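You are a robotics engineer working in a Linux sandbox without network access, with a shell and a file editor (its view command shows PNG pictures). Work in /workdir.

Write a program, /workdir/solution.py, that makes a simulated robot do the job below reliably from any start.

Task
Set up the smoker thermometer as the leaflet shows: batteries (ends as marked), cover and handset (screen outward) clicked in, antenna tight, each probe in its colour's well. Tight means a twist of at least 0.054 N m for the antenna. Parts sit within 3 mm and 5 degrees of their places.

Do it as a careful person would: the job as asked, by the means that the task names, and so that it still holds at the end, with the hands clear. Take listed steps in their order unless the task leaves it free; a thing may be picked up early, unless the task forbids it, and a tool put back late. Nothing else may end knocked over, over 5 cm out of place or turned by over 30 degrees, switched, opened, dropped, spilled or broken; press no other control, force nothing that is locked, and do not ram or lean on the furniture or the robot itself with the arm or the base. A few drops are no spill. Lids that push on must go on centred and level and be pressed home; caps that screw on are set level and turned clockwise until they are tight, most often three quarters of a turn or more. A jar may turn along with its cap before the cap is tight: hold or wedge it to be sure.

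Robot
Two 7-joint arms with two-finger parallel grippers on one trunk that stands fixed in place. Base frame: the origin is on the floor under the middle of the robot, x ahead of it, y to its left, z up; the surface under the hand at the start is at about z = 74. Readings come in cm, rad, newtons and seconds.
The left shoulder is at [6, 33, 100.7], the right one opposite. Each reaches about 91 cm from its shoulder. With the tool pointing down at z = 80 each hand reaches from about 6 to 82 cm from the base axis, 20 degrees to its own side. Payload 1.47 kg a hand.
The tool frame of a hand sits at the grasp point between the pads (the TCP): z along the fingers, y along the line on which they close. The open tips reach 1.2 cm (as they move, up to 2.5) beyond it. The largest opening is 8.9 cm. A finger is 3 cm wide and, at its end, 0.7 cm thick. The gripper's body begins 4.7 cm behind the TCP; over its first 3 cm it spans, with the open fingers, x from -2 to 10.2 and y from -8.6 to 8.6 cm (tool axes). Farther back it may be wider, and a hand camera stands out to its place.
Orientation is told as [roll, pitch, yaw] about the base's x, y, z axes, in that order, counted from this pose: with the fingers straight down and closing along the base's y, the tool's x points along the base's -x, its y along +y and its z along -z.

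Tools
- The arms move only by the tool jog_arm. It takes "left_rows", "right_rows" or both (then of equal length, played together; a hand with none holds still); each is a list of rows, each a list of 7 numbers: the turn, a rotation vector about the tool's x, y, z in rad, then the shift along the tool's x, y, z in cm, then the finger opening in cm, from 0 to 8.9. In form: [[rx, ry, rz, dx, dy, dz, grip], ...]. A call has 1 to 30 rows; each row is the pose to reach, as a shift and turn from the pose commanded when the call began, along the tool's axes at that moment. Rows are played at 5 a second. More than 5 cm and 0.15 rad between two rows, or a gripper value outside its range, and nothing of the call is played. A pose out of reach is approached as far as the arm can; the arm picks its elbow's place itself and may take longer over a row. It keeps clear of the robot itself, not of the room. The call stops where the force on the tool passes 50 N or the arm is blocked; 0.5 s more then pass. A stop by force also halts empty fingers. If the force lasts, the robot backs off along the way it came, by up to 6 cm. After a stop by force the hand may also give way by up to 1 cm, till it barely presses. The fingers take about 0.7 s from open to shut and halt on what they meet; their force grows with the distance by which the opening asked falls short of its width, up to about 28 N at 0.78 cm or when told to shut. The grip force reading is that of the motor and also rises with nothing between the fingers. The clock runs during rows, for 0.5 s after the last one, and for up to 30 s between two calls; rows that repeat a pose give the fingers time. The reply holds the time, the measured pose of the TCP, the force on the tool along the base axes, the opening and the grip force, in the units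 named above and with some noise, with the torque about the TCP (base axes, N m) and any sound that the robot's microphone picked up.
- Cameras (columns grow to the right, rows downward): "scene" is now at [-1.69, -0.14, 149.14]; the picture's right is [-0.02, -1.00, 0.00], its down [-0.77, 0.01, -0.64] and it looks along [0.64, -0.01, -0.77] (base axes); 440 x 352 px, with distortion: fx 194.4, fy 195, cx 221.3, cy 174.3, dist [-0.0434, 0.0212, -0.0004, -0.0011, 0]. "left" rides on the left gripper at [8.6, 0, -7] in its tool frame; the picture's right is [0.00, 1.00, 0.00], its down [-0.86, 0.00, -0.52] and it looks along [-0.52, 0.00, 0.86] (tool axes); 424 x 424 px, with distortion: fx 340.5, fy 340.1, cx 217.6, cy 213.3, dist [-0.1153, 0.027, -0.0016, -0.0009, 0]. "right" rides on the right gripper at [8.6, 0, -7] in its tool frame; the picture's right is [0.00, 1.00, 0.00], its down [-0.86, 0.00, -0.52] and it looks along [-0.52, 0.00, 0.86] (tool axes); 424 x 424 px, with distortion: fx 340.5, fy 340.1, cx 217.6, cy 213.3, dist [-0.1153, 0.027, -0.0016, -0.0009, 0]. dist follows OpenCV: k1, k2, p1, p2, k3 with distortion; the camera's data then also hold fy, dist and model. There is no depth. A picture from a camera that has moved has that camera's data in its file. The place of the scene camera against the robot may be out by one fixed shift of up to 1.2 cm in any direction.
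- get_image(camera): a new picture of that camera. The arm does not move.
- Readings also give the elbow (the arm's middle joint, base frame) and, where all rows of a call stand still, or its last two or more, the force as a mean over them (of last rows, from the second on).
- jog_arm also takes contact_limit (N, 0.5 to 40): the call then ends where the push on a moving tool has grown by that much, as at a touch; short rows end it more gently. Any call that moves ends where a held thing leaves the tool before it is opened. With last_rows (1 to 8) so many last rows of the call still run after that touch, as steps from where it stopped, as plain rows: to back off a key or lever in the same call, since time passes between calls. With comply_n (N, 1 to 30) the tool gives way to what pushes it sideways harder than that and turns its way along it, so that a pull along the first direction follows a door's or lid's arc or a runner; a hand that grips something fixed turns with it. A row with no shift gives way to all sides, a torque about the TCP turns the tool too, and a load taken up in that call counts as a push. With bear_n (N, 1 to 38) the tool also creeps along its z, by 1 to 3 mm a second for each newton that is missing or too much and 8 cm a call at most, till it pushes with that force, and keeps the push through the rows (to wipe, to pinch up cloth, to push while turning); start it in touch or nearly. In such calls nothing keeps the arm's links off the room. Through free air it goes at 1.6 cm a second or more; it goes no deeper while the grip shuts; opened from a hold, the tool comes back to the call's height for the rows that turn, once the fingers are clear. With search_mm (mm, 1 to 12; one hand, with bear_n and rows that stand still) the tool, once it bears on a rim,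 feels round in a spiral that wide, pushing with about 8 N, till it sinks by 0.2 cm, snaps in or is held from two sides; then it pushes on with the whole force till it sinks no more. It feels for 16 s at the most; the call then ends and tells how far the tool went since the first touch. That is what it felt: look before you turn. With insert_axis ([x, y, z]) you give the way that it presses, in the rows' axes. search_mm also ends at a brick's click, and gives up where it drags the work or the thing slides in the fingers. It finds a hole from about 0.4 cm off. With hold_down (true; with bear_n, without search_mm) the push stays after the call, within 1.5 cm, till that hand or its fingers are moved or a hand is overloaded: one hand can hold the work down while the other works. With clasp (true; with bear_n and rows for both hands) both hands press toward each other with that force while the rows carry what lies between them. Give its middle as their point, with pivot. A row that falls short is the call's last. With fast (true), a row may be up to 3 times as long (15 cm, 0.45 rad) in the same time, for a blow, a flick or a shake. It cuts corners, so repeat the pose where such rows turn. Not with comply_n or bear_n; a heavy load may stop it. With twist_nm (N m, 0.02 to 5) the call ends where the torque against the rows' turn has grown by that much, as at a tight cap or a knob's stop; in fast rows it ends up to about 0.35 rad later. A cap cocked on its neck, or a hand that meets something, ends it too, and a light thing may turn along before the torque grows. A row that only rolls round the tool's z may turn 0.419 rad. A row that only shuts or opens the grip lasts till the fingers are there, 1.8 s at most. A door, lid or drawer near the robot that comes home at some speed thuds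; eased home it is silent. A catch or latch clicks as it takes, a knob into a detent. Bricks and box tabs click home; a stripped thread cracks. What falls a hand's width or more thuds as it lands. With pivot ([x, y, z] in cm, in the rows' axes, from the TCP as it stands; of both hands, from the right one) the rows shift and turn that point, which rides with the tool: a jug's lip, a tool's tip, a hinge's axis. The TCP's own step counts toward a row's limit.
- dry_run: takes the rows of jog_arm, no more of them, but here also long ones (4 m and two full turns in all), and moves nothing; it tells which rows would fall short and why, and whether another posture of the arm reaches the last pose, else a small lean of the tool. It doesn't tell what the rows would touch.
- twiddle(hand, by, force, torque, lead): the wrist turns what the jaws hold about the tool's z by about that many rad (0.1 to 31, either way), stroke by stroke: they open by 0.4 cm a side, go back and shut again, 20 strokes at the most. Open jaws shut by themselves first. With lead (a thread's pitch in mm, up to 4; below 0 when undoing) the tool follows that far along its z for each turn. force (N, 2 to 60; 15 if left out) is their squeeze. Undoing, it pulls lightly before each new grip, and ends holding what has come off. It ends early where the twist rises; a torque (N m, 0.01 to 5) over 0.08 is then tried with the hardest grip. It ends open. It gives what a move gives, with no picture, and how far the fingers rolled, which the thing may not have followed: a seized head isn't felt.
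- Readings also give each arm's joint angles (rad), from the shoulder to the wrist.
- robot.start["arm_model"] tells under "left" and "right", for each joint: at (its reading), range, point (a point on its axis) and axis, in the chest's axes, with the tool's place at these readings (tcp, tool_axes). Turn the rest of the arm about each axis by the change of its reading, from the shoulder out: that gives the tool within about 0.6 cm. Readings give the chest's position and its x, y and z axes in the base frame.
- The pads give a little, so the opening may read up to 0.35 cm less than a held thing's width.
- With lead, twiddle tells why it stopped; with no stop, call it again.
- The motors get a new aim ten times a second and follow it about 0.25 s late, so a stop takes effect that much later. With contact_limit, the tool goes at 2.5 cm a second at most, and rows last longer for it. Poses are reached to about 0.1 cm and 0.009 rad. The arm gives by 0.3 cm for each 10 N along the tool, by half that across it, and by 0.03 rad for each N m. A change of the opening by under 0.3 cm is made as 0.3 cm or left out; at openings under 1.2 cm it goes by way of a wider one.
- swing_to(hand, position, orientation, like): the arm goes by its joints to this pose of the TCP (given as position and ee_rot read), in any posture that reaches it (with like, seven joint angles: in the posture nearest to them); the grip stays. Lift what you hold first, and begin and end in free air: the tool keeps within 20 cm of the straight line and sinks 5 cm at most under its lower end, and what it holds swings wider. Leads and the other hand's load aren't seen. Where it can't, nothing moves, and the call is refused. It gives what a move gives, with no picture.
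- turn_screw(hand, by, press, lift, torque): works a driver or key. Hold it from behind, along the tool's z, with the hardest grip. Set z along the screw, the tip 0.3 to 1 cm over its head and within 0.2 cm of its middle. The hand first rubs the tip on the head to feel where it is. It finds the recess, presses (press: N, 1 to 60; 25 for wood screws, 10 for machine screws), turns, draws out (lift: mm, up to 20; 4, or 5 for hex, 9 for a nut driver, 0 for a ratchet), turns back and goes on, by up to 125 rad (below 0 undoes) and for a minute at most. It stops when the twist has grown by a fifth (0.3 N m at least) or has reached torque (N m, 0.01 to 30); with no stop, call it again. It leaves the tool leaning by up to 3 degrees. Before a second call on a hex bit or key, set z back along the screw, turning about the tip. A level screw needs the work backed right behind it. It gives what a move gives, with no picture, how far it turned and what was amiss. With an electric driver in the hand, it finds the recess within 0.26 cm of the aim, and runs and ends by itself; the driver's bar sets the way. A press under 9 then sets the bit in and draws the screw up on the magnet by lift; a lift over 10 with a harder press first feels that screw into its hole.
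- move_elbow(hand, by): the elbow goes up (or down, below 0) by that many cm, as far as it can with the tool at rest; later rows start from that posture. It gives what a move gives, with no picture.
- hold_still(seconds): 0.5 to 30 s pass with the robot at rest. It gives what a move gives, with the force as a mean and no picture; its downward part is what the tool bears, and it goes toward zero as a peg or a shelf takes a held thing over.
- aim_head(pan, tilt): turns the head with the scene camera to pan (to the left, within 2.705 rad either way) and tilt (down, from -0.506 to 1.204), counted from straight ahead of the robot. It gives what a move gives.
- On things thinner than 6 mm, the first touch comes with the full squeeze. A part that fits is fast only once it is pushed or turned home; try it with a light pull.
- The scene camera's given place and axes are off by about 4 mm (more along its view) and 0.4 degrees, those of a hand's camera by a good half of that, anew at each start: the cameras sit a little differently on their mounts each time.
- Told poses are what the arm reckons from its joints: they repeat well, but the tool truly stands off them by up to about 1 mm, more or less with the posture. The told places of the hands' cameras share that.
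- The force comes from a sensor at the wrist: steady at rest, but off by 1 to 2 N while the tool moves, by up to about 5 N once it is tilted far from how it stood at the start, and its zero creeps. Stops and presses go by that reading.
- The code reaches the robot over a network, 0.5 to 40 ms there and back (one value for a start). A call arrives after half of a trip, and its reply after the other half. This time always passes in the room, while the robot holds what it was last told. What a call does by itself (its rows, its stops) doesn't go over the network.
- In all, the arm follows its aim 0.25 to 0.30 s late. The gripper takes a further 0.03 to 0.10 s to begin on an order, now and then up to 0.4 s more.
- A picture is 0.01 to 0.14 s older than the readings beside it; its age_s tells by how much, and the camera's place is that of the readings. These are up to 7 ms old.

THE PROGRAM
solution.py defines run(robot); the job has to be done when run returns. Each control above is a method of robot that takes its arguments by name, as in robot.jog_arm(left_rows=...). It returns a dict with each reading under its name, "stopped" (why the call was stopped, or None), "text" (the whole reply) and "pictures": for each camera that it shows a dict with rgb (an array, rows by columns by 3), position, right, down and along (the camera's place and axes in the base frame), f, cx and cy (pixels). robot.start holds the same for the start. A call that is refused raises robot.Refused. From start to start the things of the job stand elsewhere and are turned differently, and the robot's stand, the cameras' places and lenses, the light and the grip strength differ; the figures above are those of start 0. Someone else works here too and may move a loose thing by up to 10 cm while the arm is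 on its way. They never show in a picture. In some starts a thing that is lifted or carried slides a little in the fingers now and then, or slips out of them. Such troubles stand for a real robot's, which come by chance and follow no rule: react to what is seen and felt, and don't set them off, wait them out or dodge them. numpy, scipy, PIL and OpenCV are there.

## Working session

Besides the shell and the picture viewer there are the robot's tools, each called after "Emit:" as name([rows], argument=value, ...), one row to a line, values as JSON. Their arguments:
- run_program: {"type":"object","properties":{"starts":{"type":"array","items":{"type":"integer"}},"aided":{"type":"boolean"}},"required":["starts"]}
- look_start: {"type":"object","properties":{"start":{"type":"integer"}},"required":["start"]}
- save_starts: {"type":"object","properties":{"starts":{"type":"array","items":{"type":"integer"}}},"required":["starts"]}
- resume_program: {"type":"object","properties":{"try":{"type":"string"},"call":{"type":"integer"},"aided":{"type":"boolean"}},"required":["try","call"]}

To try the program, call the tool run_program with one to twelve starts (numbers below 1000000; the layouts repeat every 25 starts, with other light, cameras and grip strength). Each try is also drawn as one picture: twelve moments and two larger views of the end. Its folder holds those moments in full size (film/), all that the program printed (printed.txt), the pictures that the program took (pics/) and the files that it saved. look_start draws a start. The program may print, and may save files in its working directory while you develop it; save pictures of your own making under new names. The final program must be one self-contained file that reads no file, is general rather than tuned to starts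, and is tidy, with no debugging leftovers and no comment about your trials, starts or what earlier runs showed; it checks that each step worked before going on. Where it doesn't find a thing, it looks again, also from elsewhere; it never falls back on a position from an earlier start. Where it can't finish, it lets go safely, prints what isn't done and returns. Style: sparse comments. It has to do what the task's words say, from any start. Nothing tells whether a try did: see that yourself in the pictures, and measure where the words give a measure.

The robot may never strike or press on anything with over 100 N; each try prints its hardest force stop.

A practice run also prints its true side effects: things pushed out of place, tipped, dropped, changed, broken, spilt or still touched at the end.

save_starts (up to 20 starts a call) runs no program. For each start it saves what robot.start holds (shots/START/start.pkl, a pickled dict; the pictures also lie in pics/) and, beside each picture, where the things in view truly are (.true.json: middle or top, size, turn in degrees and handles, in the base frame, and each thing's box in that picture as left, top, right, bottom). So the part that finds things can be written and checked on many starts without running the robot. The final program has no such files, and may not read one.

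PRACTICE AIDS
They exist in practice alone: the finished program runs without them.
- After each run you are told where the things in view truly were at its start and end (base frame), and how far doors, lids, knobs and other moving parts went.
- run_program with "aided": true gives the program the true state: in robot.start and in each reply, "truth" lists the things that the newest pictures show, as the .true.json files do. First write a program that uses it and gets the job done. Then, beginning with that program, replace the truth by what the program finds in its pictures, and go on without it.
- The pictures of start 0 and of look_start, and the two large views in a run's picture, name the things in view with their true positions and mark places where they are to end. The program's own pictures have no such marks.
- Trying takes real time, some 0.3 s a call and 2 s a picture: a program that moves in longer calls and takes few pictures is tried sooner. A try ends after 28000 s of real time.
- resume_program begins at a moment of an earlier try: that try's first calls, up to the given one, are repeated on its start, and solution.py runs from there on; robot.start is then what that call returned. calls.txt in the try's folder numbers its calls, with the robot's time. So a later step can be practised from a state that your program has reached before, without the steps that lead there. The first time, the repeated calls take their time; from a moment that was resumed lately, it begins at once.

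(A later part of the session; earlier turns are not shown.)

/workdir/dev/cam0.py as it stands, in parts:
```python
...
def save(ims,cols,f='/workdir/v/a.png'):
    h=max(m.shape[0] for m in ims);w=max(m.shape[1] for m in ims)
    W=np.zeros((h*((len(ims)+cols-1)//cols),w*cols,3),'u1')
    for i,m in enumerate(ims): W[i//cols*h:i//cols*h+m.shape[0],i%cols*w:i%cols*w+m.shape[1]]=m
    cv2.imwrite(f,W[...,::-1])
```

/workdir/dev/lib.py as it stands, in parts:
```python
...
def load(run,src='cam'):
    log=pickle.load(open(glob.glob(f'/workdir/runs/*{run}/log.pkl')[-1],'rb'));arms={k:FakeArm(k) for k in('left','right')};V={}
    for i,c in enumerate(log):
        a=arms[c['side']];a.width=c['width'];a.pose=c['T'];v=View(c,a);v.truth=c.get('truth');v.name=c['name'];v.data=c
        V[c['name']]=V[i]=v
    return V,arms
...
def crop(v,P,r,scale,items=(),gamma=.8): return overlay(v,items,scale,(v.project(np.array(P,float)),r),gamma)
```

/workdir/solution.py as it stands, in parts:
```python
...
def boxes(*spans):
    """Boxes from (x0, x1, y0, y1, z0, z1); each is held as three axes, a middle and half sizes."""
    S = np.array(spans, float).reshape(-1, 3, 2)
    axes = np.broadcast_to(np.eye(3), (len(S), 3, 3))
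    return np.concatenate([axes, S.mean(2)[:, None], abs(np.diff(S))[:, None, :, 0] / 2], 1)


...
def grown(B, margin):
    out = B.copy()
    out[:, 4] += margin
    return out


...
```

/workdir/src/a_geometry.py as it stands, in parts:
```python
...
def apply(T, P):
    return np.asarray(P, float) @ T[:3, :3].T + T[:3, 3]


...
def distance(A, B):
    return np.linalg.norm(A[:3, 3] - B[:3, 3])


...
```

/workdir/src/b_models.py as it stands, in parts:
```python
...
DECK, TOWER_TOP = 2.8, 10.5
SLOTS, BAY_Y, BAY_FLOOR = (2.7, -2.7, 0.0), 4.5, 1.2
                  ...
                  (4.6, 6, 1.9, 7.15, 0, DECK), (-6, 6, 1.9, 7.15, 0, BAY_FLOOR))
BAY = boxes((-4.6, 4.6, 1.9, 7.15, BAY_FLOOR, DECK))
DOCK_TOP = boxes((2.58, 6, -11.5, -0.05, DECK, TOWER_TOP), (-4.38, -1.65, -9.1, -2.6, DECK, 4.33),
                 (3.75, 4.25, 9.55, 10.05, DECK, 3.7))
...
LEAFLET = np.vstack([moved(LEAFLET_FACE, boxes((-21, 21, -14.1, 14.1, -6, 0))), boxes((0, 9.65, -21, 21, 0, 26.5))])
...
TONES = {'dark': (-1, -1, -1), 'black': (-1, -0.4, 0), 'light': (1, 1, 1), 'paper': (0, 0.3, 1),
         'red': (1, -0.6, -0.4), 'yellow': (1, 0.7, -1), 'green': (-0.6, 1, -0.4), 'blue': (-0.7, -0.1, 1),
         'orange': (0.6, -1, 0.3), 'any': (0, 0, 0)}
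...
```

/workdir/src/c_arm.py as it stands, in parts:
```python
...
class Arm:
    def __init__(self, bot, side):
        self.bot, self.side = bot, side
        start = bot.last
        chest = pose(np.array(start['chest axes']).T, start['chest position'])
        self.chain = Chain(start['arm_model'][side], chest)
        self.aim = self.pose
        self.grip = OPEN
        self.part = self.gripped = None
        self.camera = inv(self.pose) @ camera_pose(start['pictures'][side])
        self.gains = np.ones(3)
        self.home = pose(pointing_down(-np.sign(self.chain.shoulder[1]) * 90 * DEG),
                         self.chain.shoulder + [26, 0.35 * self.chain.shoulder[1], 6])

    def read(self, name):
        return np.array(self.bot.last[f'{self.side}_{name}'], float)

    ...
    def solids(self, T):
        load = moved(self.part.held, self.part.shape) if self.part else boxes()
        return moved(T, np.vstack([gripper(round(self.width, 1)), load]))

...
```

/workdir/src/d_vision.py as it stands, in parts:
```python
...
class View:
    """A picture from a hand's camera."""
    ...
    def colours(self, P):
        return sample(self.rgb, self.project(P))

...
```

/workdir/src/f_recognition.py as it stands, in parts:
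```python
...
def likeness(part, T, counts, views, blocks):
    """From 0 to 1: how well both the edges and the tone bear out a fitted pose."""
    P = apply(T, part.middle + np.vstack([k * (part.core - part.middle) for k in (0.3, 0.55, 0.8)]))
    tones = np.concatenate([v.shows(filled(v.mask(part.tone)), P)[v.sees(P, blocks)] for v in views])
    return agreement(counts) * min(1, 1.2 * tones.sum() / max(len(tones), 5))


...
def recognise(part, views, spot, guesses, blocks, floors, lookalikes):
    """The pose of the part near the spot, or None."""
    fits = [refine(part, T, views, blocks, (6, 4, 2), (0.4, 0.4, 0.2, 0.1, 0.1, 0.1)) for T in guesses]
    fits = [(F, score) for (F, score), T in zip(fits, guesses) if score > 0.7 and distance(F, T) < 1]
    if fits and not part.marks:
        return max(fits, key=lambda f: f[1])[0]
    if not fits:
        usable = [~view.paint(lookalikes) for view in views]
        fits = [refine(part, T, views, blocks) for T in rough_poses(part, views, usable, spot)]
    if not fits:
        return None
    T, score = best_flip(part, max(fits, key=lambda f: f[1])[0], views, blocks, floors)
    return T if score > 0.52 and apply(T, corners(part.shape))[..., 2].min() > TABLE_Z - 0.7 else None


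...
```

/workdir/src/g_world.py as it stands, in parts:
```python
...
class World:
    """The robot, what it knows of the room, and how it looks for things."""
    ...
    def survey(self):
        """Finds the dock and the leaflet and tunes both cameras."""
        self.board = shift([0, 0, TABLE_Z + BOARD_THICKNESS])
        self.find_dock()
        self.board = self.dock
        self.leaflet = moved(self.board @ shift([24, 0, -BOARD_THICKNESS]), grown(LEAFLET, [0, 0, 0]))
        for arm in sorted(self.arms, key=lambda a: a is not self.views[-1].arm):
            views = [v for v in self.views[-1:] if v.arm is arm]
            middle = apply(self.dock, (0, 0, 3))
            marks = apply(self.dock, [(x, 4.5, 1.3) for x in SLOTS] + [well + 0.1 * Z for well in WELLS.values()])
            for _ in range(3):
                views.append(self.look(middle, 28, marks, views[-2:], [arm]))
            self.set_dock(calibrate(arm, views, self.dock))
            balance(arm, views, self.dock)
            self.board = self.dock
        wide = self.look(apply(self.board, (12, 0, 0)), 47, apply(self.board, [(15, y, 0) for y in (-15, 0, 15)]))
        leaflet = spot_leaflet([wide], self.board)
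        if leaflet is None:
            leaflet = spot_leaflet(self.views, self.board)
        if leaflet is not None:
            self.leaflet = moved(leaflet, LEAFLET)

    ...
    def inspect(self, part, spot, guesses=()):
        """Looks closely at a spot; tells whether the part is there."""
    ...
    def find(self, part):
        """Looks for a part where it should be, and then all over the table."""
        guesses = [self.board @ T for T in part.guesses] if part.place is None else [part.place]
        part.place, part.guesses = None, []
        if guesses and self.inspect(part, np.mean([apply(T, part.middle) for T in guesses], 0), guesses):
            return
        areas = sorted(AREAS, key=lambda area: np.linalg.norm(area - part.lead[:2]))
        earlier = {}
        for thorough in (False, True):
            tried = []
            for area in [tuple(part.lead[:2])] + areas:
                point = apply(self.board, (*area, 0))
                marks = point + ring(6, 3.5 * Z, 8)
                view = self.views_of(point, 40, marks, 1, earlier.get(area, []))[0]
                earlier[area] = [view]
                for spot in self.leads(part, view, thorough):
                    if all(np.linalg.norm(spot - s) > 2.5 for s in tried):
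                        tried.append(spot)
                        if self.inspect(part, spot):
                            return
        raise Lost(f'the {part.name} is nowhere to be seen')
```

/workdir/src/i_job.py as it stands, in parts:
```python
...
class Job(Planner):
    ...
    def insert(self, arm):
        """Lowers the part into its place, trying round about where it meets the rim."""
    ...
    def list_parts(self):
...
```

```bash
cd /workdir && cat src/i_job.py; cat dev/lib.py dev/t12.py tools_truth.py dev/ml.py
```

```text
# ---------------------------------------------------------------- the job

HOPS = [[(0, 0), (1, 0), (-1, 0), (0, 1), (0, -1)],
        [(0, 0), (2, 0), (-2, 0), (1, 1), (-1, -1), (1, -1), (-1, 1)],
        [(0, 0), (3, 0), (-3, 0), (0, 2), (0, -2), (2, 1), (-2, -1), (2, -1), (-2, 1)]]
TIGHT_NM = 0.08


class Job(Planner):
    def present_grasp(self, arm):
        return Grasp(inv(arm.part.held), arm.gripped_width, arm.gripped_width, 0)

    def take(self, arm, part, grasp):
        """Shuts the fingers on a part and checks that they have it."""
        arm.set_grip(0.0)
        self.views = []
        if abs(arm.width - grasp.width + 0.05) > 0.3:
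            arm.set_grip(grasp.opening)
            arm.back_off()
            raise Trouble(f'the fingers missed the {part.name}')
        if part.holder:
            part.holder.part = None
        arm.part, arm.gripped, arm.gripped_width = part, arm.width, grasp.width
        part.holder, part.held = arm, inv(grasp.tool)

    def let_go(self, arm, spare):
        part = arm.part
        part.place, part.views = part.levelled(arm.pose @ part.held), []
        part.holder = arm.part = None
        self.views = []
        arm.set_grip(min(arm.gripped_width + spare, OPEN))
        arm.back_off()

    def hover(self, arm, tool):
        """Brings the hand to where its camera has a close view of what it is to grasp."""
        for back, level in ((6, 0), (4.5, 0), (3, 4), (3.5, 0)):
            T = arm.above(tool @ shift(-back * Z), level, False)
            if gap(arm.solids(T), self.obstacles(arm)) > 0.3 and arm.chain.posture(T) is not None:
                return arm.travel(T)
        raise Trouble('there is no room over the part')

    def confirm(self, part, view):
        """Checks in a close picture that a part still lies where it did, and refines its pose."""
        blocks = self.solids(part)
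        T, score = refine(part, part.place, [view], blocks, (12, 8, 4, 2), (0.4, 0.4, 0.08, 0.05, 0.05, 0.1))
        shifted = np.linalg.norm(apply(T, part.middle) - apply(part.place, part.middle))
        if score < 0.45 or shifted > 0.45 or angle_between(T, part.place) > 0.12:
            part.lead, part.place, self.views = apply(inv(self.board), part.place[:3, 3]), None, []
            raise Trouble(f'the {part.name} is not where it was')
        views = part.views + [view]
        if len(views) > 1:
            T = refine(part, T, views, blocks, (4, 3, 2), (0.3, 0.3, 0.3, 0.1, 0.1, 0.1))[0]
        if len(views) > 1 and part.marks:
            T = best_flip(part, T, views, blocks, self.floors)[0]
        part.place = T

    def pick(self, part):
        plan = self.plan_pick(part)
        for _ in range(3):
            if not plan.arm:
                raise Trouble(f'no way to grasp the {part.name}')
            arm, meant = plan.arm, plan.tool
            part.failed.append(meant)
            self.make_room(arm)
            if arm.grip > plan.grasp.opening:
                arm.set_grip(max(plan.grasp.opening, 3.0))
            self.hover(arm, meant)
            part.failed.pop()
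            self.confirm(part, arm.picture())
            plan = self.plan_pick(part, [arm])
            if plan.arm and distance(plan.tool, meant) < 2.5 and angle_between(plan.tool, meant) < 0.45:
                break
        else:
            raise Trouble(f'no steady plan for the {part.name}')
        rise = self.clear_height(part)
        part.failed.append(plan.tool)
        arm.set_grip(plan.grasp.opening)
        arm.line(plan.tool @ shift(-4 * Z), step=1, rest=1)
        arm.line(arm.exactly(plan.tool @ shift(-1.2 * Z)), step=0.4, contact_limit=3)
        arm.line(arm.exactly(plan.tool), step=0.2, contact_limit=3)
        if distance(arm.pose, plan.tool) > 0.3:
            arm.back_off()
            raise Trouble(f'the fingers met something on the way to the {part.name}')
        self.take(arm, part, plan.grasp)
        if arm.touch(rise * Z, 14, 0.5):
            self.let_go(arm, 0.6)
            raise Trouble(f'the {part.name} is caught')
        part.failed.pop()

    def lay_down(self, arm):
        plan = self.plan_rest(arm, self.present_grasp(arm))
        if not plan.arm:
            raise Trouble(f'no place to lay the {arm.part.name} down')
        arm.travel(raised(plan.tool, 3))
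        arm.lower(3.4)
        self.let_go(arm, 1.2)

    def hand_over(self, giver):
        """Passes the part to the other hand; tells whether there was a way to."""
        part, taker = giver.part, self.other(giver)
        for _ in range(3):
            plan = self.plan_handover(giver, self.present_grasp(giver))
            if plan is None:
                return False
            grasp, shown = plan
            giver.travel(shown)
            own = giver.picture()
            part.held = held_pose(part, own, boxes())
            self.sharing = True
            taker.set_grip(grasp.opening)
            taker.travel(giver.aim @ part.held @ grasp.tool @ shift(-7 * Z))
            view, blocks = taker.picture(), moved(giver.pose, fingers(giver.width))
            meant = giver.pose @ part.held
            T, score = refine(part, meant, [own, view], blocks, (12, 8, 4, 2), (0.3, 0.3, 0.3, 0.05, 0.05, 0.05))
            if part.marks:
                T = min((T @ flip for flip in part.flips), key=lambda F: mismatch(part, F, [own, view], blocks))
            part.held = inv(giver.pose) @ T
            if score > 0.45 and angle_between(T, meant) < 0.3 and self.fit_together(self.present_grasp(giver), grasp):
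                break
            self.sharing = False
        else:
            return False
        tool = T @ grasp.tool
        taker.line(tool @ shift(-3 * Z), step=1, rest=1)
        if not taker.line(taker.exactly(tool), step=0.4, contact_limit=4):
            taker.back_off(7)
            raise Trouble(f'the hands could not meet at the {part.name}')
        self.take(taker, part, grasp)
        giver.set_grip(min(grasp.width + 1.4, giver.gripped_width + 1.4, OPEN))
        giver.back_off(8)
        self.sharing = False
        return True

    def height(self, part):
        """How far a held part is above its seat."""
        return (part.holder.pose @ part.held)[2, 3] - (self.dock @ part.seat)[2, 3]

    def line_up(self, arm):
        """Holds the part just over its place, going by the camera; gives the tool's pose for the place."""
        part = arm.part
        plan = self.plan_seat(arm, part, self.present_grasp(arm))
        for _ in range(4):
            if not plan.arm:
                return None
            arm.travel(raised(plan.tool, part.rim - part.entry + 1.5))
            view, meant = arm.picture(), plan.tool
            self.refit_dock(view, moved(view.tool @ part.held, grown(part.shape, 0.5)))
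            part.held = held_pose(part, view, self.solids())
            plan = self.plan_seat(arm, part, self.present_grasp(arm))
            if plan.arm and distance(plan.tool, meant) < 0.5 and angle_between(plan.tool, meant) < 0.06:
                break
        return plan.tool

    def insert(self, arm):
        """Lowers the part into its place, trying round about where it meets the rim."""
        part = arm.part
        inside = max((part.entry + part.rim) / 2, part.rim - 0.9)
        for hops in HOPS:
            tool = self.line_up(arm)
            if tool is None:
                return False
            along = unit(np.cross(tool[:3, 1], Z))
            for a, b in hops:
                over = shift(1.2 * part.play * (a * along + b * np.cross(Z, along))) @ tool
                arm.line(raised(over, part.rim - part.entry + 0.5), step=0.6, rest=1)
                arm.line(arm.exactly(raised(over, part.rim - part.entry + 0.5)), rest=1)
                arm.lower(part.rim - part.entry + 0.9)
                if part.entry + 0.25 < self.height(part) < part.rim - 0.12:
                    arm.press(5, self.height(part) - part.entry)
                if self.height(part) < inside:
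                    return True
                arm.step(0.6 * Z, step=0.4)
        raise Trouble(f'the {part.name} would not go in')

    def bring(self, part):
        """Gets a part from wherever it lies into its place, still held."""
        for _ in range(5):
            if not part.holder:
                if part.place is None or not part.views:
                    self.find(part)
                self.pick(part)
            if not self.insert(part.holder) and not (part.large and self.hand_over(part.holder)):
                self.lay_down(part.holder)
            elif self.height(part) < part.rim and distance(part.pose, self.dock @ part.seat) < part.rim + 0.5:
                return part.holder
        raise Trouble(f'found no way to get the {part.name} to its place')

    def poke(self, part, force):
        """Presses a part home with the shut fingers."""
        seat = self.dock @ part.seat
        top = np.r_[seat[:2, 3], apply(seat, corners(part.shape))[..., 2].max()]
        plan = self.plan_poke(part, top + part.entry * Z)
        if not plan.arm:
            raise Trouble(f'no way to press on the {part.name}')
        arm = plan.arm
        if distance(arm.aim, plan.tool) > 6 or angle_between(arm.aim, plan.tool) > 0.4:
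            arm.travel(raised(plan.tool, 3))
        arm.set_grip(0.0)
        arm.line(arm.exactly(raised(plan.tool, 1.2)), step=1, rest=1)
        arm.lower(1.6 + part.entry)
        proud = arm.pose[2, 3] - plan.tool[2, 3] + part.entry
        clicked = proud < part.entry + 0.4 and arm.press(force, proud + 0.3)
        proud = arm.pose[2, 3] - plan.tool[2, 3] + part.entry
        arm.step(4 * Z, step=1)
        if abs(proud) > (0.45 if clicked else 0.1):
            raise Trouble(f'the {part.name} did not click in')

    def twist(self, arm):
        reply = self.call('hold_still', seconds=0.8)
        return np.array(reply[f'{arm.side}_torque']) @ arm.aim[:3, 2]

    def screw(self, part):
        """Turns the antenna down on its stud till it is tight."""
        part.place = raised(self.dock @ part.seat, part.entry)
        around, axial = self.solids(part), [g for g in part.grasps if g.tool[2, 2] < -0.999]
        plans = [self.best_tool(arm, g._replace(opening=2.2), part.place @ np.array(part.turns) @ g.tool, 3, around)
                 for arm in self.arms for g in axial]
        plan = cheapest(p._replace(cost=p.cost + p.grasp.cost) for p in plans if p.arm)
        if not plan.arm:
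            raise Trouble('no way to turn the antenna')
        arm, before = plan.arm, self.dock
        arm.set_grip(3.0)
        self.hover(arm, plan.tool)
        self.refit_dock(arm.picture())
        tool = self.dock @ inv(before) @ plan.tool
        arm.line(tool @ shift(-4.5 * Z), step=1, rest=1)
        if not arm.line(arm.exactly(tool), step=0.4, contact_limit=3):
            arm.back_off()
            raise Trouble('the antenna does not stand on its stud')
        arm.line(arm.exactly(tool), rest=1)
        tight = False
        for _ in range(3):
            reply = self.call('twiddle', hand=arm.side, by=31, force=15, torque=0.07, lead=1.1)
            arm.aim, arm.grip = arm.pose, arm.width
            if reply['stopped']:
                tight = self.tighten(arm)
            if tight:
                break
        arm.set_grip(2.6)
        arm.back_off(5.5)
        if not tight:
            raise Trouble('the antenna did not get tight')

    def tighten(self, arm):
        """Turns on with the hardest grip; tells whether the twist got to what is needed."""
        if arm.joints[6] > arm.chain.high[6] - 1.4 or arm.joints[6] < arm.chain.low[6] + 1.4:
            arm.line(arm.aim @ turn(-np.sign(arm.joints[6]) * 1.2 * Z))
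        idle, twists = self.twist(arm), []
        arm.set_grip(0.0)
        while len(twists) < 10 and max(twists, default=0) < TIGHT_NM and abs(arm.width - 1.25) < 0.35:
            arm.line(arm.aim @ turn(0.1 * Z))
            twists.append(abs(self.twist(arm) - idle))
        arm.set_grip(2.2)
        return max(twists, default=0) >= TIGHT_NM or (len(twists) > 4 and np.mean(twists[-4:]) > 0.062)

    def near_seat(self, part):
        if part.place is None or part.holder:
            return False
        seat = self.dock @ part.seat
        offset = apply(part.place, part.middle) - apply(seat, part.middle)
        skew = min(angle_between(part.place, seat @ t) for t in part.turns)
        return np.hypot(*offset[:2]) < 0.45 and abs(offset[2] - part.entry / 2) < part.entry / 2 + 0.35 and skew < 0.2

    def install(self, part):
        if not part.holder and not part.views:
            self.find(part)
        clicked = False
        if not self.near_seat(part):
            arm = self.bring(part)
            if part.large:
                clicked = arm.press(28, self.height(part) + 0.3) and self.height(part) < 0.4
            elif isinstance(part, Antenna):
                arm.press(5, 0.5)
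            elif isinstance(part, Probe) and self.height(part) > 0.3:
                arm.press(6, self.height(part))
            self.let_go(arm, 0.5 if isinstance(part, Battery) else 1.0)
        if isinstance(part, Antenna):
            self.screw(part)
        elif isinstance(part, Probe):
            self.find(part)
            if not self.near_seat(part):
                raise Trouble(f'the {part.name} is not down in its well')
        elif not clicked:
            self.poke(part, 28 if part.large else 20)
        part.place, part.done = self.dock @ part.seat, True
        self.bay_open &= not isinstance(part, Cover)
        self.views = []

    def recover(self, part, trouble):
        """Frees the hands and forgets what is no longer sure."""
        self.sharing, self.views, part.views = False, [], []
        arm = part.holder
        if arm and arm.width < 0.3:
            part.lead = apply(inv(self.board), part.pose[:3, 3]) * [1, 1, 0]
            part.place = part.holder = arm.part = None
            arm.set_grip(3.0)
        elif arm:
            arm.gripped = arm.width
            self.lay_down(arm)
        if isinstance(trouble, DockMoved):
            self.find_dock()

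    def see_through(self, part):
        trouble = None
        for _ in range(8):
            try:
                if trouble:
                    self.recover(part, trouble)
                return self.install(part)
            except Lost:
                raise
            except Trouble as error:
                print(f'{error}; trying again')
                trouble = error
        raise trouble

    def list_parts(self):
        views = [v for v in self.views if np.linalg.norm(v.pose[:3, 3] - self.dock[:3, 3]) < 45]
        batteries = [Battery('battery', frame(-Z, plus_side(views, self.dock, x) * Y, (x, BAY_Y, BAY_FLOOR + 0.7)),
                             (-3, 25, 0)) for x in SLOTS]
        cover = Cover('cover', shift([0, BAY_Y, DECK + 0.1]), (-3, 25, 0))
        antenna = Antenna('antenna', shift(STUD), (8.5, 17.5, 6))
        antenna.guesses = [shift([8.5, 17.5, 0])]
        probes = [Probe(colour) for colour in WELLS]
        handset = Handset('handset', shift(POCKET + 3.9 * Z), (-4, -23, 0))
        self.parts = [*batteries, cover, antenna, *probes, handset]
        for part in [*probes, handset, antenna, cover, *batteries]:
            self.find(part)

    def work(self):
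        self.survey()
        self.list_parts()
        for part in self.parts:
            self.see_through(part)

    def finish(self):
        for arm in self.arms:
            try:
                if arm.part:
                    self.lay_down(arm)
                self.sharing = True
                arm.travel(arm.home)
            except Trouble as error:
                print(error)


def run(robot):
    job = Job(robot)
    try:
        job.work()
    except (Trouble, robot.Refused) as error:
        left = [part.name for part in job.parts if not part.done] or ['everything']
        print(f'Stopped: {error}. Not done: {", ".join(left)}.')
    job.finish()
import pickle,glob,sys,time,types
sys.path.insert(0,'/workdir/dev')
for f in sorted(glob.glob('/workdir/src/[a-y]_*.py')): exec(compile(open(f).read(),f,'exec'))
from cam0 import save
np.set_printoptions(suppress=True,linewidth=170,precision=3)
LENS=pose(np.c_[Y,np.cross([-.517,0,.856],Y),unit(np.array([-.517,0,.856]))],[8.6,0,-7]);LENS[:3,1]=unit(LENS[:3,1])
class FakeArm:
    def __init__(s,side): s.side=side;s.camera=LENS;s.gains=np.ones(3);s.width=8.9
def load(run,src='cam'):
    log=pickle.load(open(glob.glob(f'/workdir/runs/*{run}/log.pkl')[-1],'rb'));arms={k:FakeArm(k) for k in('left','right')};V={}
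    for i,c in enumerate(log):
        a=arms[c['side']];a.width=c['width'];a.pose=c['T'];v=View(c,a);v.truth=c.get('truth');v.name=c['name'];v.data=c
        V[c['name']]=V[i]=v
    return V,arms
def true_dock(V):
    for v in V.values():
        for t in v.truth:
            if t['name']=='thermometer dock': return pose(rot((t['yaw']+90)*DEG*Z),[*t['centre'][:2],75.2])
def overlay(v,items,scale=2,crop=None,gamma=.65):
    m=cv2.resize((255*(np.clip(v.rgb,0,255)/255.)**gamma).astype('u1'),None,fx=scale,fy=scale,interpolation=cv2.INTER_CUBIC)
    for body,T,blocks in items:
        C=inv(v.pose)@T;E=outline(v,body,C,moved(inv(v.pose),blocks))
        if not len(E): continue
        uv=v.pixels(apply(C,E[:,0]));tg,n,w=trace(v,v.rgb,E,C,2)
        for p,e,k in zip(uv,np.linalg.norm(tg-uv,axis=1),w): cv2.circle(m,tuple(((p+.5)*scale*4-2).astype(int)),5,(255,0,255) if k==0 else (0,255,255) if e<.6 else (0,0,255),-1,cv2.LINE_AA,2)
    if crop is not None:
        c,r=crop;c=np.clip(c,r,424-r);m=m[int((c[1]-r)*scale):int((c[1]+r)*scale),int((c[0]-r)*scale):int((c[0]+r)*scale)].copy()
    return m
RUNS=[f.split('/')[-2][3:] for f in sorted(glob.glob('/workdir/runs/02[2-4]*/log.pkl'))]
def ready(run):
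    V,arms=load(run,'T');cal=pickle.load(open('/workdir/dev/cal.pkl','rb'))
    for s,a in arms.items(): m,g,T=cal[run,s];a.camera=LENS@pose(rot(m[3:]),m[:3]);a.gains=g*.7;a.dock=T
    th={}
    for v in V.values():
        for t in v.truth: th[t['name'],tuple(t['centre'])]=t
    return V,arms,list(th.values())
def crop(v,P,r,scale,items=(),gamma=.8): return overlay(v,items,scale,(v.project(np.array(P,float)),r),gamma)
from lib import *
# offline planning on the true layouts
class Rb: pass
def world(run):
    V,arms,th=ready(run);r=Rb();r.start=pickle.load(open('/workdir/shots/%d/start.pkl'%(int(run[-3:])%25),'rb'));J=Job(r);J.dock=J.board=true_dock(V)
    for a in J.arms: a.aim=a.home
    lt=[t for t in th if 'leaflet' in t['name']][0];J.leaflet=moved(pose(rot((lt['yaw']+90)*DEG*Z),[*lt['centre'][:2],74]),LEAFLET)
    B=[];P={}
    for t in th:
        c=np.array(t['centre']);n=t['name'];Rz=rot(t['yaw']*DEG*Z)
        if n=='battery':
            p=Battery(n,frame(-Z,-Y,(SLOTS[len(B)],BAY_Y,1.9)),c);p.place=pose(Rz@rot(90*DEG*Y),c);B.append(p)
        elif n=='battery cover': p=Cover('cover',shift([0,BAY_Y,2.9]),c);p.place=pose(Rz@rot(90*DEG*Z),c-.3*Z)
        elif n=='antenna': p=Antenna(n,shift(STUD),c);p.place=shift(c-3.9*Z)
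        elif n=='handset': p=Handset(n,shift(POCKET+3.9*Z),c);p.place=pose(Rz@rot(90*DEG*Z)@rot((-90 if t['tilt']>45 else 0)*DEG*Y),c)
        elif 'probe' in n: p=Probe(n.split()[0]);p.place=shift(c-6*Z)
        else: continue
        if n in('battery','battery cover','handset'):
            vs=[v for k,v in V.items() if isinstance(k,str) and np.linalg.norm(v.pose[:3,3]-c)<45 and v.sees(c[None]+.9*Z,J.fixed()).all()];p.place=refine(p,p.place,vs,J.fixed())[0]
        P[p.name]=p
    J.parts=B+[P[n] for n in ['cover','antenna']+[c+' probe' for c in WELLS]+['handset']]
    return J
if __name__=='__main__':
  for run in RUNS:
    J=world(run);out=[];t0=time.time()
    for p in J.parts:
        c=J.plan_pick(p)
        if not c.arm: out.append(p.name[:3]+':NONE')
        else:
            s=J.plan_seat(c.arm,p,c.grasp);out.append('%s:%s%.0f/%d>%s'%(p.name[:3],c.arm.side[0],c.cost,lean(c.tool)/DEG+.5,'%d'%(lean(s.tool)/DEG+.5) if s.arm else 'X'))
        p.place=J.dock@p.seat
    print(run[-3:],' '.join(out),'%.0fs'%(time.time()-t0))
import json,glob,numpy as np,pickle,sys
for s in range(25):
    d=pickle.load(open(f'shots/{s}/start.pkl','rb'))
    th={}
    for c in ['scene','left','right']:
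        for t in json.load(open(f'shots/{s}/pics/000_{c}.true.json'))['things']:
            k=(t['name'],tuple(t['centre']))
            if k not in th: th[k]=t
    dock=[t['centre'] for t in th.values() if t['name']=='thermometer dock']
    if not dock:
        dock=[np.array(t['centre'])-[8.5,17.5,-1.3] for t in th.values() if t['name']=='antenna']
    if not dock:
        dock=[np.array(t['centre'])-[4.5,-20.5,1.2] for t in th.values() if t['name']=='red probe']
    dock=np.array(dock[0])
    print('== start',s,'dock',dock,'L',d['left_position'],'R',d['right_position'], 'probes',[(t['name'][0],round(t['centre'][1]-dock[1],1)) for t in th.values() if 'probe' in t['name']])
    for t in th.values():
        if t['name'] in('thermometer dock',): continue
        if ('probe' in t['name'] or 'board' in t['name'] or 'antenna' in t['name']): continue
        p=(np.array(t['centre'][:2])-dock[:2])
        print('   %-14s'%t['name'],np.round(p,1),'z %.1f'%(t['centre'][2]-75.2),'yaw',t['yaw'],'tilt',t['tilt'],np.round(np.array(t['foot_top_z'])-75.2,1))
"""montage of logged pictures: ml.py cols scale run:name,name ..."""
import sys,pickle,glob,cv2,numpy as np
sys.path.insert(0,'/workdir/dev')
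from cam0 import save
ims=[]
for a in sys.argv[3:]:
    r,_,names=a.partition(':')
    for f in sorted(glob.glob(f'/workdir/runs/*{r}/log.pkl')):
        for i,c in enumerate(pickle.load(open(f,'rb'))):
            if not names or c['name'] in names.split(',') or str(i) in names.split(','):
                m=cv2.resize(np.asarray(c['rgb']),None,fx=float(sys.argv[2]),fy=float(sys.argv[2]),interpolation=cv2.INTER_AREA if float(sys.argv[2])<1 else cv2.INTER_CUBIC).copy()
                cv2.putText(m,'%s %d %s'%(f.split('/')[-2][9:],i,c['name']),(3,12),0,.45,(0,255,255),1);ims.append(m)
save(ims,int(sys.argv[1]))
```

```bash
cd /workdir && python - <<'E'
import re
def sub(f,a,b):
    s=open(f).read(); assert a in s,(f,a); open(f,'w').write(s.replace(a,b))
sub('src/c_arm.py',"self.part = self.gripped = None","self.part = self.gripped = self.gripped_width = None")
sub('src/g_world.py',"grown(LEAFLET, [0, 0, 0])","LEAFLET")
sub('src/b_models.py',"BAY = boxes((-4.6, 4.6, 1.9, 7.15, BAY_FLOOR, DECK))\n","")
E
cat > src/z_dev.py <<'E'


# ---- development tracing
import pickle, time, traceback
_log, _pics, _depth, _job = open('trace.txt', 'w'), [], [0], []
np.set_printoptions(suppress=True, precision=2, linewidth=200)
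def _fmt(a):
    if isinstance(a, Part): return a.name
    if isinstance(a, Arm): return a.side
    if isinstance(a, Choice): return 'Choice(%.1f %s %s open %s)' % (a.cost, _fmt(a.arm), _fmt(a.tool), a.grasp and round(a.grasp.opening,1))
    if isinstance(a, View): return 'view%d' % getattr(a, 'n', -1)
    if isinstance(a, Grasp): return 'grasp'
    if isinstance(a, np.ndarray) and a.shape == (4, 4): return 'T(%s x%s z%s)' % (a[:3, 3], a[:3, 0], a[:3, 2])
    if isinstance(a, np.ndarray) and a.size > 7: return 'arr'
    if isinstance(a, (list, tuple)): return '[' + ','.join(map(_fmt, a[:4])) + ']'
    if isinstance(a, (float, np.floating)): return '%.2f' % a
    return str(a)[:60]
def _say(s):
    _log.write('%6.1f %s%s\n' % (_job[0].last['time_s'] if _job else 0, ' ' * _depth[0], s)); _log.flush()
def _wrap(f, name, after=None, quiet=False):
    def g(*a, **k):
        shown = [x for x in a if not isinstance(x, World)]
        if not quiet: _say('>%s %s' % (name, ' '.join(map(_fmt, shown))))
        _depth[0] += 1
        try: r = f(*a, **k)
        except Exception as e:
            _depth[0] -= 1; _say('!%s %r' % (name, e)); raise
        _depth[0] -= 1
        if r is not None or after: _say('<%s %s %s' % (name, _fmt(r), after(*a) if after else ''))
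        return r
    return g
for _n in 'survey find_dock take let_go hover pick lay_down hand_over line_up bring poke screw tighten install recover finish'.split():
    setattr(Job, _n, _wrap(getattr(Job, _n), _n))
for _n in 'plan_pick plan_handover plan_rest plan_poke twist height'.split():
    setattr(Job, _n, _wrap(getattr(Job, _n), _n, quiet=True))
for _n in 'find inspect confirm'.split():
    setattr(Job, _n, _wrap(getattr(Job, _n), _n, lambda s, p, *a: _fmt(p.place)))
Job.insert = _wrap(Job.insert, 'insert')
Job.refit_dock = _wrap(Job.refit_dock, 'refit_dock', lambda s, *a: _fmt(s.dock), True)
Arm.press = _wrap(Arm.press, 'press')
held_pose = _wrap(held_pose, 'held_pose', lambda p, *a: 'was ' + _fmt(p.held), True)
_picture = Arm.picture
def _pic(self):
    data = self.bot.robot.get_image(camera=self.side)
    d = data['pictures'][self.side]; v = View(d, self); v.n = len(_pics)
    _pics.append(dict(d, rgb=np.asarray(d['rgb']), side=self.side, T=self.pose, width=self.width, name=str(v.n), truth=data.get('truth'),
                      camera=self.camera, gains=self.gains, dock=self.bot.dock, board=self.bot.board, leaflet=self.bot.leaflet,
                      parts=[(p.name, p.place, p.held if p.holder else None, p.holder and p.holder.side) for p in self.bot.parts]))
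    _say('picture %d %s' % (v.n, self.side))
    return v
Arm.picture = _pic
_call, _count = World.call, [0]
def _traced(self, name, **k):
    if not _job: _job.append(self)
    r = _call(self, name, **k); _count[0] += 1
    s = k.get('hand') or ('left' if 'left_rows' in k else 'right')
    heard = [l for l in r['text'].splitlines() if l.startswith('heard')]
    _say('. %s %s %s %s p%s w%.2f F%s %s %s' % (name, s[0], len(k.get(s + '_rows', '')) or '', k.get('contact_limit', ''), np.array(r[s + '_position']), r[s + '_grip_width'],
         np.array(r[s + '_force']).round(1), (r['stopped'] or '')[:150], ' '.join(heard)))
    if name == 'twiddle': _say(r['text'][:300].replace('\n', ' | '))
    return r
World.call = _traced
_run = run
def run(robot):
    t = time.process_time()
    try: _run(robot)
    except Exception:
        _say(traceback.format_exc()); print(traceback.format_exc()[-700:])
    pickle.dump(_pics, open('log.pkl', 'wb'))
    print('t %.0f cpu %.0f pics %d calls %d' % (_job[0].last['time_s'], time.process_time() - t, len(_pics), _count[0]))
E
cat > b.sh <<'E'
cd /workdir; if [ "$1" = final ]; then cat src/[a-y]_*.py > solution.py; else cat src/[a-z]_*.py > solution.py; fi; python -m py_compile solution.py && rm -rf __pycache__
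E
sh b.sh; wc solution.py
```

```text
 1858 10873 86564 solution.py
```

Emit:
run_program(starts=[0], aided=true)

```text
start 0: the program ran to its end; ended at 108 s after 75 calls; force stops 0; side effects: none; picture: runs/025_start0/film.png
truly, at the start (base frame, cm): red probe middle [63.7, -21.0, 81.6], turned -90.0 degrees; yellow probe middle [63.7, -29.0, 81.6], turned -90.0 degrees; green probe middle [63.7, -17.0, 81.6], turned -90.0 degrees; blue probe middle [63.7, -25.0, 81.6], turned -90.0 degrees; battery middle [40.5, 23.8, 74.7], turned -90.0 degrees; battery middle [46.3, 14.4, 75.6], turned -172.0 degrees; battery middle [68.5, 24.1, 75.9], turned 41.0 degrees; battery cover middle [56.9, 28.0, 76.3], turned 148.0 degrees; antenna middle [67.7, 17.0, 79.1], turned -90.0 degrees; handset middle [55.6, -34.1, 75.7], turned 15.0 degrees; thermometer dock middle [59.2, -0.5, 80.4], turned -90.0 degrees; cream prep board middle [59.2, -0.5, 79.2], turned -90.0 degrees
truly, at the end (base frame, cm): red probe middle [63.7, -21.0, 81.6], turned -90.0 degrees; yellow probe middle [63.7, -29.0, 81.6], turned -90.0 degrees; green probe middle [63.7, -17.0, 81.6], turned -90.0 degrees; blue probe middle [63.7, -25.0, 81.6], turned -90.0 degrees; battery middle [40.5, 23.8, 74.7], turned -90.0 degrees; battery middle [46.3, 14.4, 75.6], turned -172.0 degrees; battery middle [68.5, 24.1, 75.9], turned 41.0 degrees; battery cover middle [56.9, 28.0, 76.3], turned 148.0 degrees; antenna middle [67.7, 17.0, 79.1], turned -90.0 degrees; handset middle [55.6, -34.1, 75.7], turned 15.0 degrees
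Stopped: the yellow probe is nowhere to be seen. Not done: battery, battery, battery, cover, antenna, red probe, yellow probe, green probe, blue probe, handset.
t 108 cpu 5 pics 34 calls 41
```

```bash
cd /workdir && cut -c1-170 runs/025_start0/trace.txt | head -60; python dev/ml.py 4 0.7 025_start0:0,1,2,3,4,5,6,7,8,9,10,11
```

```text
   0.0 >survey 
   0.0  >find_dock 
   2.2   . swing_to r   p[ 31.96 -44.54 106.75] w8.88 F[-0.1  0.1  0.2]  
   4.5   . swing_to l   p[ 61.16   6.75 112.55] w8.88 F[ 0.2  0.3 -0.1]  
   4.5   picture 0 left
   6.3  . swing_to l   p[55.01 -7.73 94.56] w8.88 F[ 0.4  0.4 -0.2]  
   6.3  picture 1 left
   8.5  . swing_to l   p[50.73 -0.39 94.56] w8.88 F[0.3 0.4 0.3]  
   8.5  picture 2 left
  10.2  . swing_to l   p[62.16  4.5  95.78] w8.88 F[-0.1  0.  -0.2]  
  10.2  picture 3 left
  14.7  . swing_to l   p[ 31.94  44.57 106.72] w8.88 F[-0.1  0.   0.3]  
  17.1  . swing_to r   p[59.28  0.48 96.49] w8.88 F[-0.2  0.8  0.2]  
  17.1  picture 4 right
  23.0  . swing_to r   p[50.83 -0.54 94.52] w8.88 F[0.  0.  0.4]  
  23.0  picture 5 right
  25.4  . swing_to r   p[59.2   3.4  96.15] w8.88 F[-0.8 -0.2  0.2]  
  25.4  picture 6 right
  26.9  . swing_to r   p[ 68.11  -6.26 112.06] w8.88 F[0.  0.  0.4]  
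  26.9  picture 7 right
  26.9 >find red probe
  26.9  >inspect red probe [ 63.75 -23.01  86.11] [T([ 63.73 -17.04  75.65] x[1. 0. 0.] z[-0.  0.  1.]),T([ 63.75 -21.04  75.66] x[1. 0. 0.] z[-0.  0.  1.]),T([ 63.76 -25
  29.3   . swing_to r   p[ 61.13 -27.78 103.02] w8.88 F[-0.3 -0.2  0.5]  
  29.3   picture 8 right
  31.1   . swing_to r   p[ 63.9  -14.96 101.89] w8.88 F[-0.1 -0.4 -0.1]  
  31.1   picture 9 right
  31.1  <inspect True T([ 63.69 -21.04  75.67] x[ 1. -0.  0.] z[-0.  0.  1.])
  31.1 <find None T([ 63.69 -21.04  75.67] x[ 1. -0.  0.] z[-0.  0.  1.])
  31.1 >find yellow probe
  31.1  >inspect yellow probe [ 63.75 -23.01  86.11] [T([ 63.73 -17.04  75.65] x[1. 0. 0.] z[-0.  0.  1.]),T([ 63.75 -21.04  75.66] x[1. 0. 0.] z[-0.  0.  1.]),T([ 63.76 
  32.6   . swing_to r   p[ 63.9  -23.8  103.81] w8.88 F[-0.2  0.4  0.8]  
  32.6   picture 10 right
  34.9   . swing_to r   p[ 55.65 -22.85 101.86] w8.88 F[-0.1  0.4  0.4]  
  34.9   picture 11 right
  34.9  <inspect False None
  37.1  . swing_to r   p[ 62.25 -21.98 105.6 ] w8.88 F[0.1 0.2 0.3]  
  37.1  picture 12 right
  37.1  >inspect yellow probe [ 66.17 -32.77  76.  ]
  39.4   . swing_to r   p[ 66.29 -38.08  92.96] w8.88 F[-0.1  0.1  0. ]  
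  39.4   picture 13 right
  46.0   . swing_to r   p[ 59.1  -36.67  91.73] w8.88 F[0.1 0.1 0.3]  
  46.0   picture 14 right
  46.0  <inspect False None
  46.0  >inspect yellow probe [ 63.45 -41.8   76.  ]
  46.0  <inspect False None
  46.0  >inspect yellow probe [ 63.58 -33.71  76.  ]
  46.0  <inspect False None
  53.0  . swing_to r   p[ 45.41 -26.44 105.08] w8.88 F[-0.1 -0.1  0.4]  
  53.0  picture 15 right
  54.8  . swing_to r   p[ 50.6   -1.48 105.05] w8.88 F[-0.3  0.1  0.3]  
  54.8  picture 16 right
  57.3  . swing_to r   p[ 67.24   4.07 105.08] w8.88 F[-0.5 -0.1  0.1]  
  57.3  picture 17 right
  58.7  . swing_to r   p[ 53.16  19.05 105.  ] w8.88 F[-0.1  0.1  0.6]  
  58.7  picture 18 right
  60.8  . swing_to r   p[ 36.24  19.94 104.93] w8.88 F[-0.1 -0.2  0.5]  
  60.8  picture 19 right
  63.3  . swing_to r   p[ 32.03 -44.64 106.72] w8.88 F[-0.5  0.1  0.8]  
  66.2  . swing_to l   p[ 69.86  26.32 103.87] w8.88 F[ 0.4 -0.1  0.1]  
  66.2  picture 20 left
```

View /workdir/v/a.png

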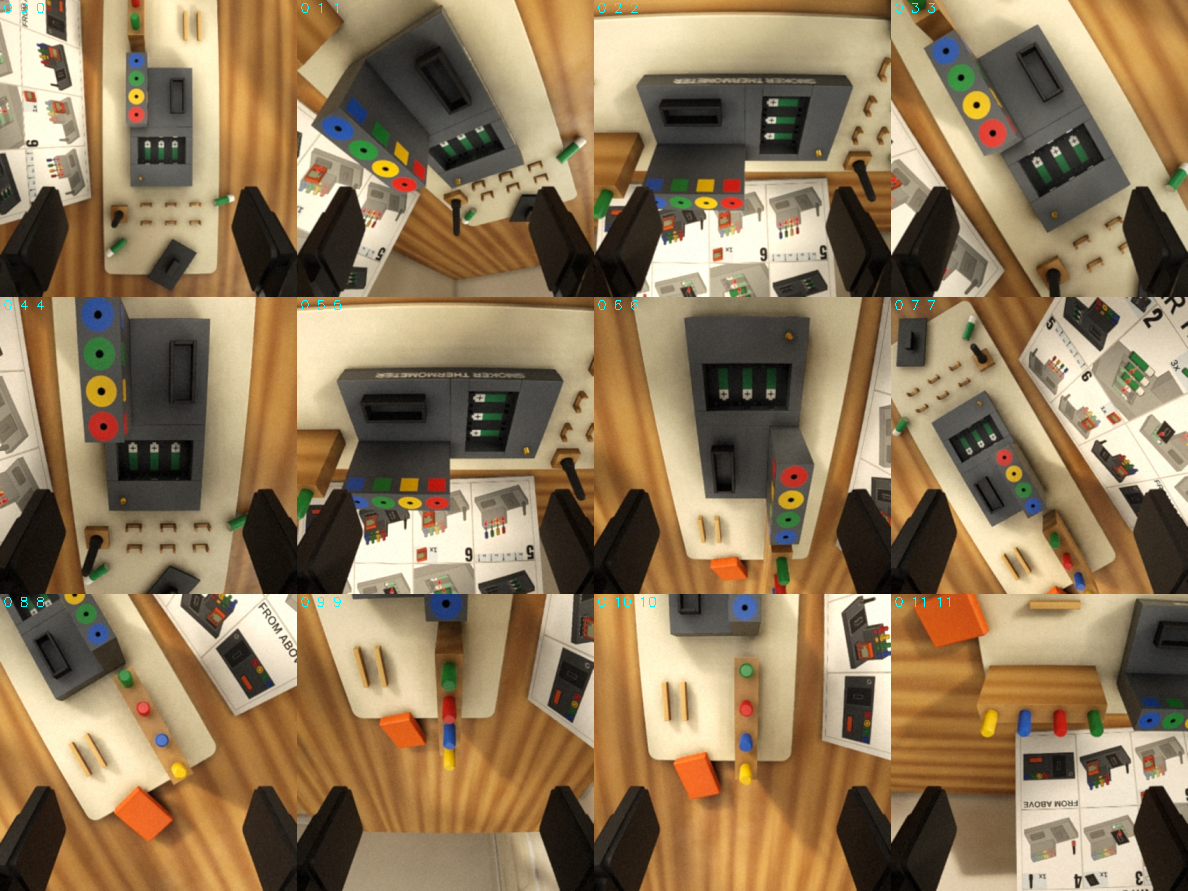

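```bash
cd /workdir && cat >> dev/lib.py <<'E'
class _A: pass
class _Rb: pass
def replay(run,n):
    """views of a run, and a Job as it stood at picture n"""
    log=pickle.load(open(glob.glob(f'/workdir/runs/*{run}/log.pkl')[-1],'rb'));V=[]
    r=_Rb();r.start=pickle.load(open('/workdir/shots/%d/start.pkl'%(int(run.split('start')[1])%25),'rb'));J=Job(r)
    c=log[n];J.dock,J.board,J.leaflet=c['dock'],c['board'],c['leaflet']
    A={}
    for c in log:
        a=A.setdefault(c['side'],_A());a.side,a.width,a.pose,a.camera,a.gains=c['side'],c['width'],c['T'],c['camera'],c['gains']
        v=View(c,a);v.data=c;v.truth=c['truth'];V.append(v)
    for a in J.arms:
        a.aim=a.home
        if a.side in A: a.camera=A[a.side].camera
    if log[n]['parts']:
        f=J.find;J.find=lambda p:None;J.views=V[:8];J.list_parts();J.find=f
        for p,(name,place,held,side) in zip(J.parts,log[n]['parts']): p.place,p.held=place,held
    return V,J
E
cat > /tmp/q.py <<'E'
import sys;sys.path.insert(0,'/workdir/dev')
from lib import *
V,J=replay('025_start0',11)
p=J.parts[6];print(p.name,V[10].arm.gains)
for T in [J.board@T for T in p.guesses]:
    F,c=fit(V[10:12],p.body,T,(.4,.4,.2,.003,.003,.003),J.solids(p),(6,4,2))
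    print(F[:3,3],c.ravel(),likeness(p,F,c,V[10:12],J.solids(p)))
for v in V[8:12]:
    rgb=v.colours(apply(T,[p.middle]));print(rgb,cv2.cvtColor(rgb[None],cv2.COLOR_RGB2HSV))
save([crop(v,apply(T,p.middle),50,4,[(p.body,F,J.solids(p))]) for v in V[10:12]],2)
E
python /tmp/q.py
```

```text
yellow probe [1.121 1.163 1.256]
[ 64.21  -16.977  75.652] [17.  3. 24.  0.] 0.0002858231707317073
[ 63.666 -21.147  75.64 ] [ 2.  0. 10.  3.] 0.0
[ 63.764 -25.035  75.669] [18.  0. 24.  0.] 0.0
[ 63.684 -29.11   75.606] [19. 15. 24. 15.] 0.6976744186046512
[[284.833 240.907  36.699]] [[[ 49.378   0.871 284.833]]]
[[250.011 202.995   5.51 ]] [[[ 48.462   0.978 250.011]]]
[[283.294 237.844  12.975]] [[[ 49.912   0.954 283.294]]]
[[275.302 231.531  44.793]] [[[ 48.607   0.837 275.302]]]
```

View /workdir/v/a.png

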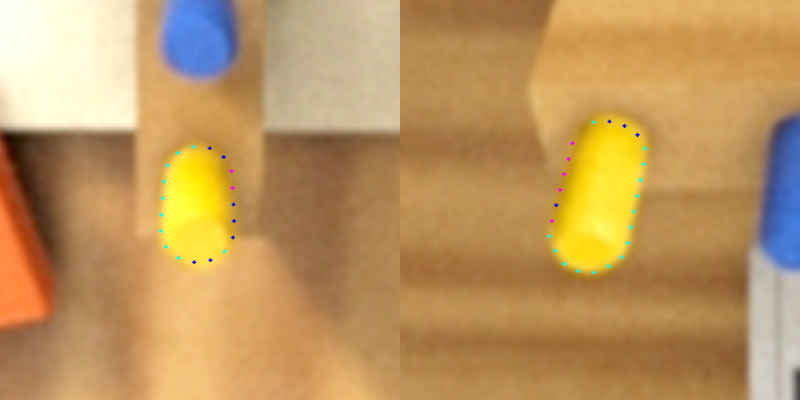

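```bash
cd /workdir && cat > dev/ed.py <<'E'
import glob
def sub(a,b,f=None):
    fs=[g for g in sorted(glob.glob('/workdir/src/*.py')) if a in open(g).read() and (f is None or f in g)]
    assert len(fs)==1,(fs,a[:80])
    s=open(fs[0]).read(); assert s.count(a)==1,(s.count(a),a[:80]); open(fs[0],'w').write(s.replace(a,b))
def between(a,z,b,f=None):
    """replaces from a up to (not including) z"""
    fs=[g for g in sorted(glob.glob('/workdir/src/*.py')) if a in open(g).read() and (f is None or f in g)]
    assert len(fs)==1,(fs,a[:80])
    s=open(fs[0]).read();assert s.count(a)==1,a; i=s.index(a);j=s.index(z,i+len(a)) if z else len(s);open(fs[0],'w').write(s[:i]+b+s[j:])
E
PYTHONPATH=dev python - <<'E'
from ed import *
sub("'yellow': (1, 0.7, -1)","'yellow': (0.15, 0.4, -1)")
sub("if score > 0.7 and distance(F, T) < 1","if score > 0.62 and distance(F, T) < 1")
sub("""        if guesses and self.inspect(part, np.mean([apply(T, part.middle) for T in guesses], 0), guesses):
            return
""","""        for group in [guesses] * (len(guesses) > 1) + [[T] for T in guesses]:
            if self.inspect(part, np.mean([apply(T, part.middle) for T in group], 0), group):
                return
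""")
E
python /tmp/q.py | head -5; sh b.sh
```

```text
yellow probe [1.121 1.163 1.256]
[ 63.658 -17.067  75.562] [16.  8. 24. 12.] 0.0003835042589344084
[ 63.57  -21.058  75.626] [ 2.  0. 11. 10.] 0.0
[ 63.764 -25.035  75.669] [18.  0. 24.  0.] 0.0
[ 63.636 -29.103  75.557] [19.  9. 25. 25.] 0.7727272727272727
```

Emit:
run_program(starts=[0], aided=true)

```text
start 0: the program ran to its end; ended at 616 s after 383 calls; force stops 0; side effects: none; picture: runs/026_start0/film.png
truly, at the start (base frame, cm): red probe middle [63.7, -21.0, 81.6], turned -90.0 degrees; yellow probe middle [63.7, -29.0, 81.6], turned -90.0 degrees; green probe middle [63.7, -17.0, 81.6], turned -90.0 degrees; blue probe middle [63.7, -25.0, 81.6], turned -90.0 degrees; battery middle [40.5, 23.8, 74.7], turned -90.0 degrees; battery middle [46.3, 14.4, 75.6], turned -172.0 degrees; battery middle [68.5, 24.1, 75.9], turned 41.0 degrees; battery cover middle [56.9, 28.0, 76.3], turned 148.0 degrees; antenna middle [67.7, 17.0, 79.1], turned -90.0 degrees; handset middle [55.6, -34.1, 75.7], turned 15.0 degrees; thermometer dock middle [59.2, -0.5, 80.4], turned -90.0 degrees; cream prep board middle [59.2, -0.5, 79.2], turned -90.0 degrees
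truly, at the end (base frame, cm): red probe middle [73.0, -17.0, 74.7], turned 169.0 degrees; yellow probe middle [63.7, -29.0, 81.6], turned -90.0 degrees; green probe middle [63.7, -17.0, 81.6], turned -90.0 degrees; blue probe middle [63.7, -25.0, 81.6], turned -90.0 degrees; battery cover middle [59.0, 4.1, 78.4], turned -89.0 degrees; antenna middle [62.9, 9.4, 81.9], turned -91.0 degrees; handset middle [55.6, -34.2, 75.6], turned 15.0 degrees
the battery did not click in; trying again
the battery slipped; trying again
the red probe is not down in its well; trying again
no way to grasp the red probe; trying again
no way to grasp the red probe; trying again
no way to grasp the red probe; trying again
Stopped: the red probe is nowhere to be seen. Not done: red probe, yellow probe, green probe, blue probe, handset.
t 616 cpu 36 pics 83 calls 300
```

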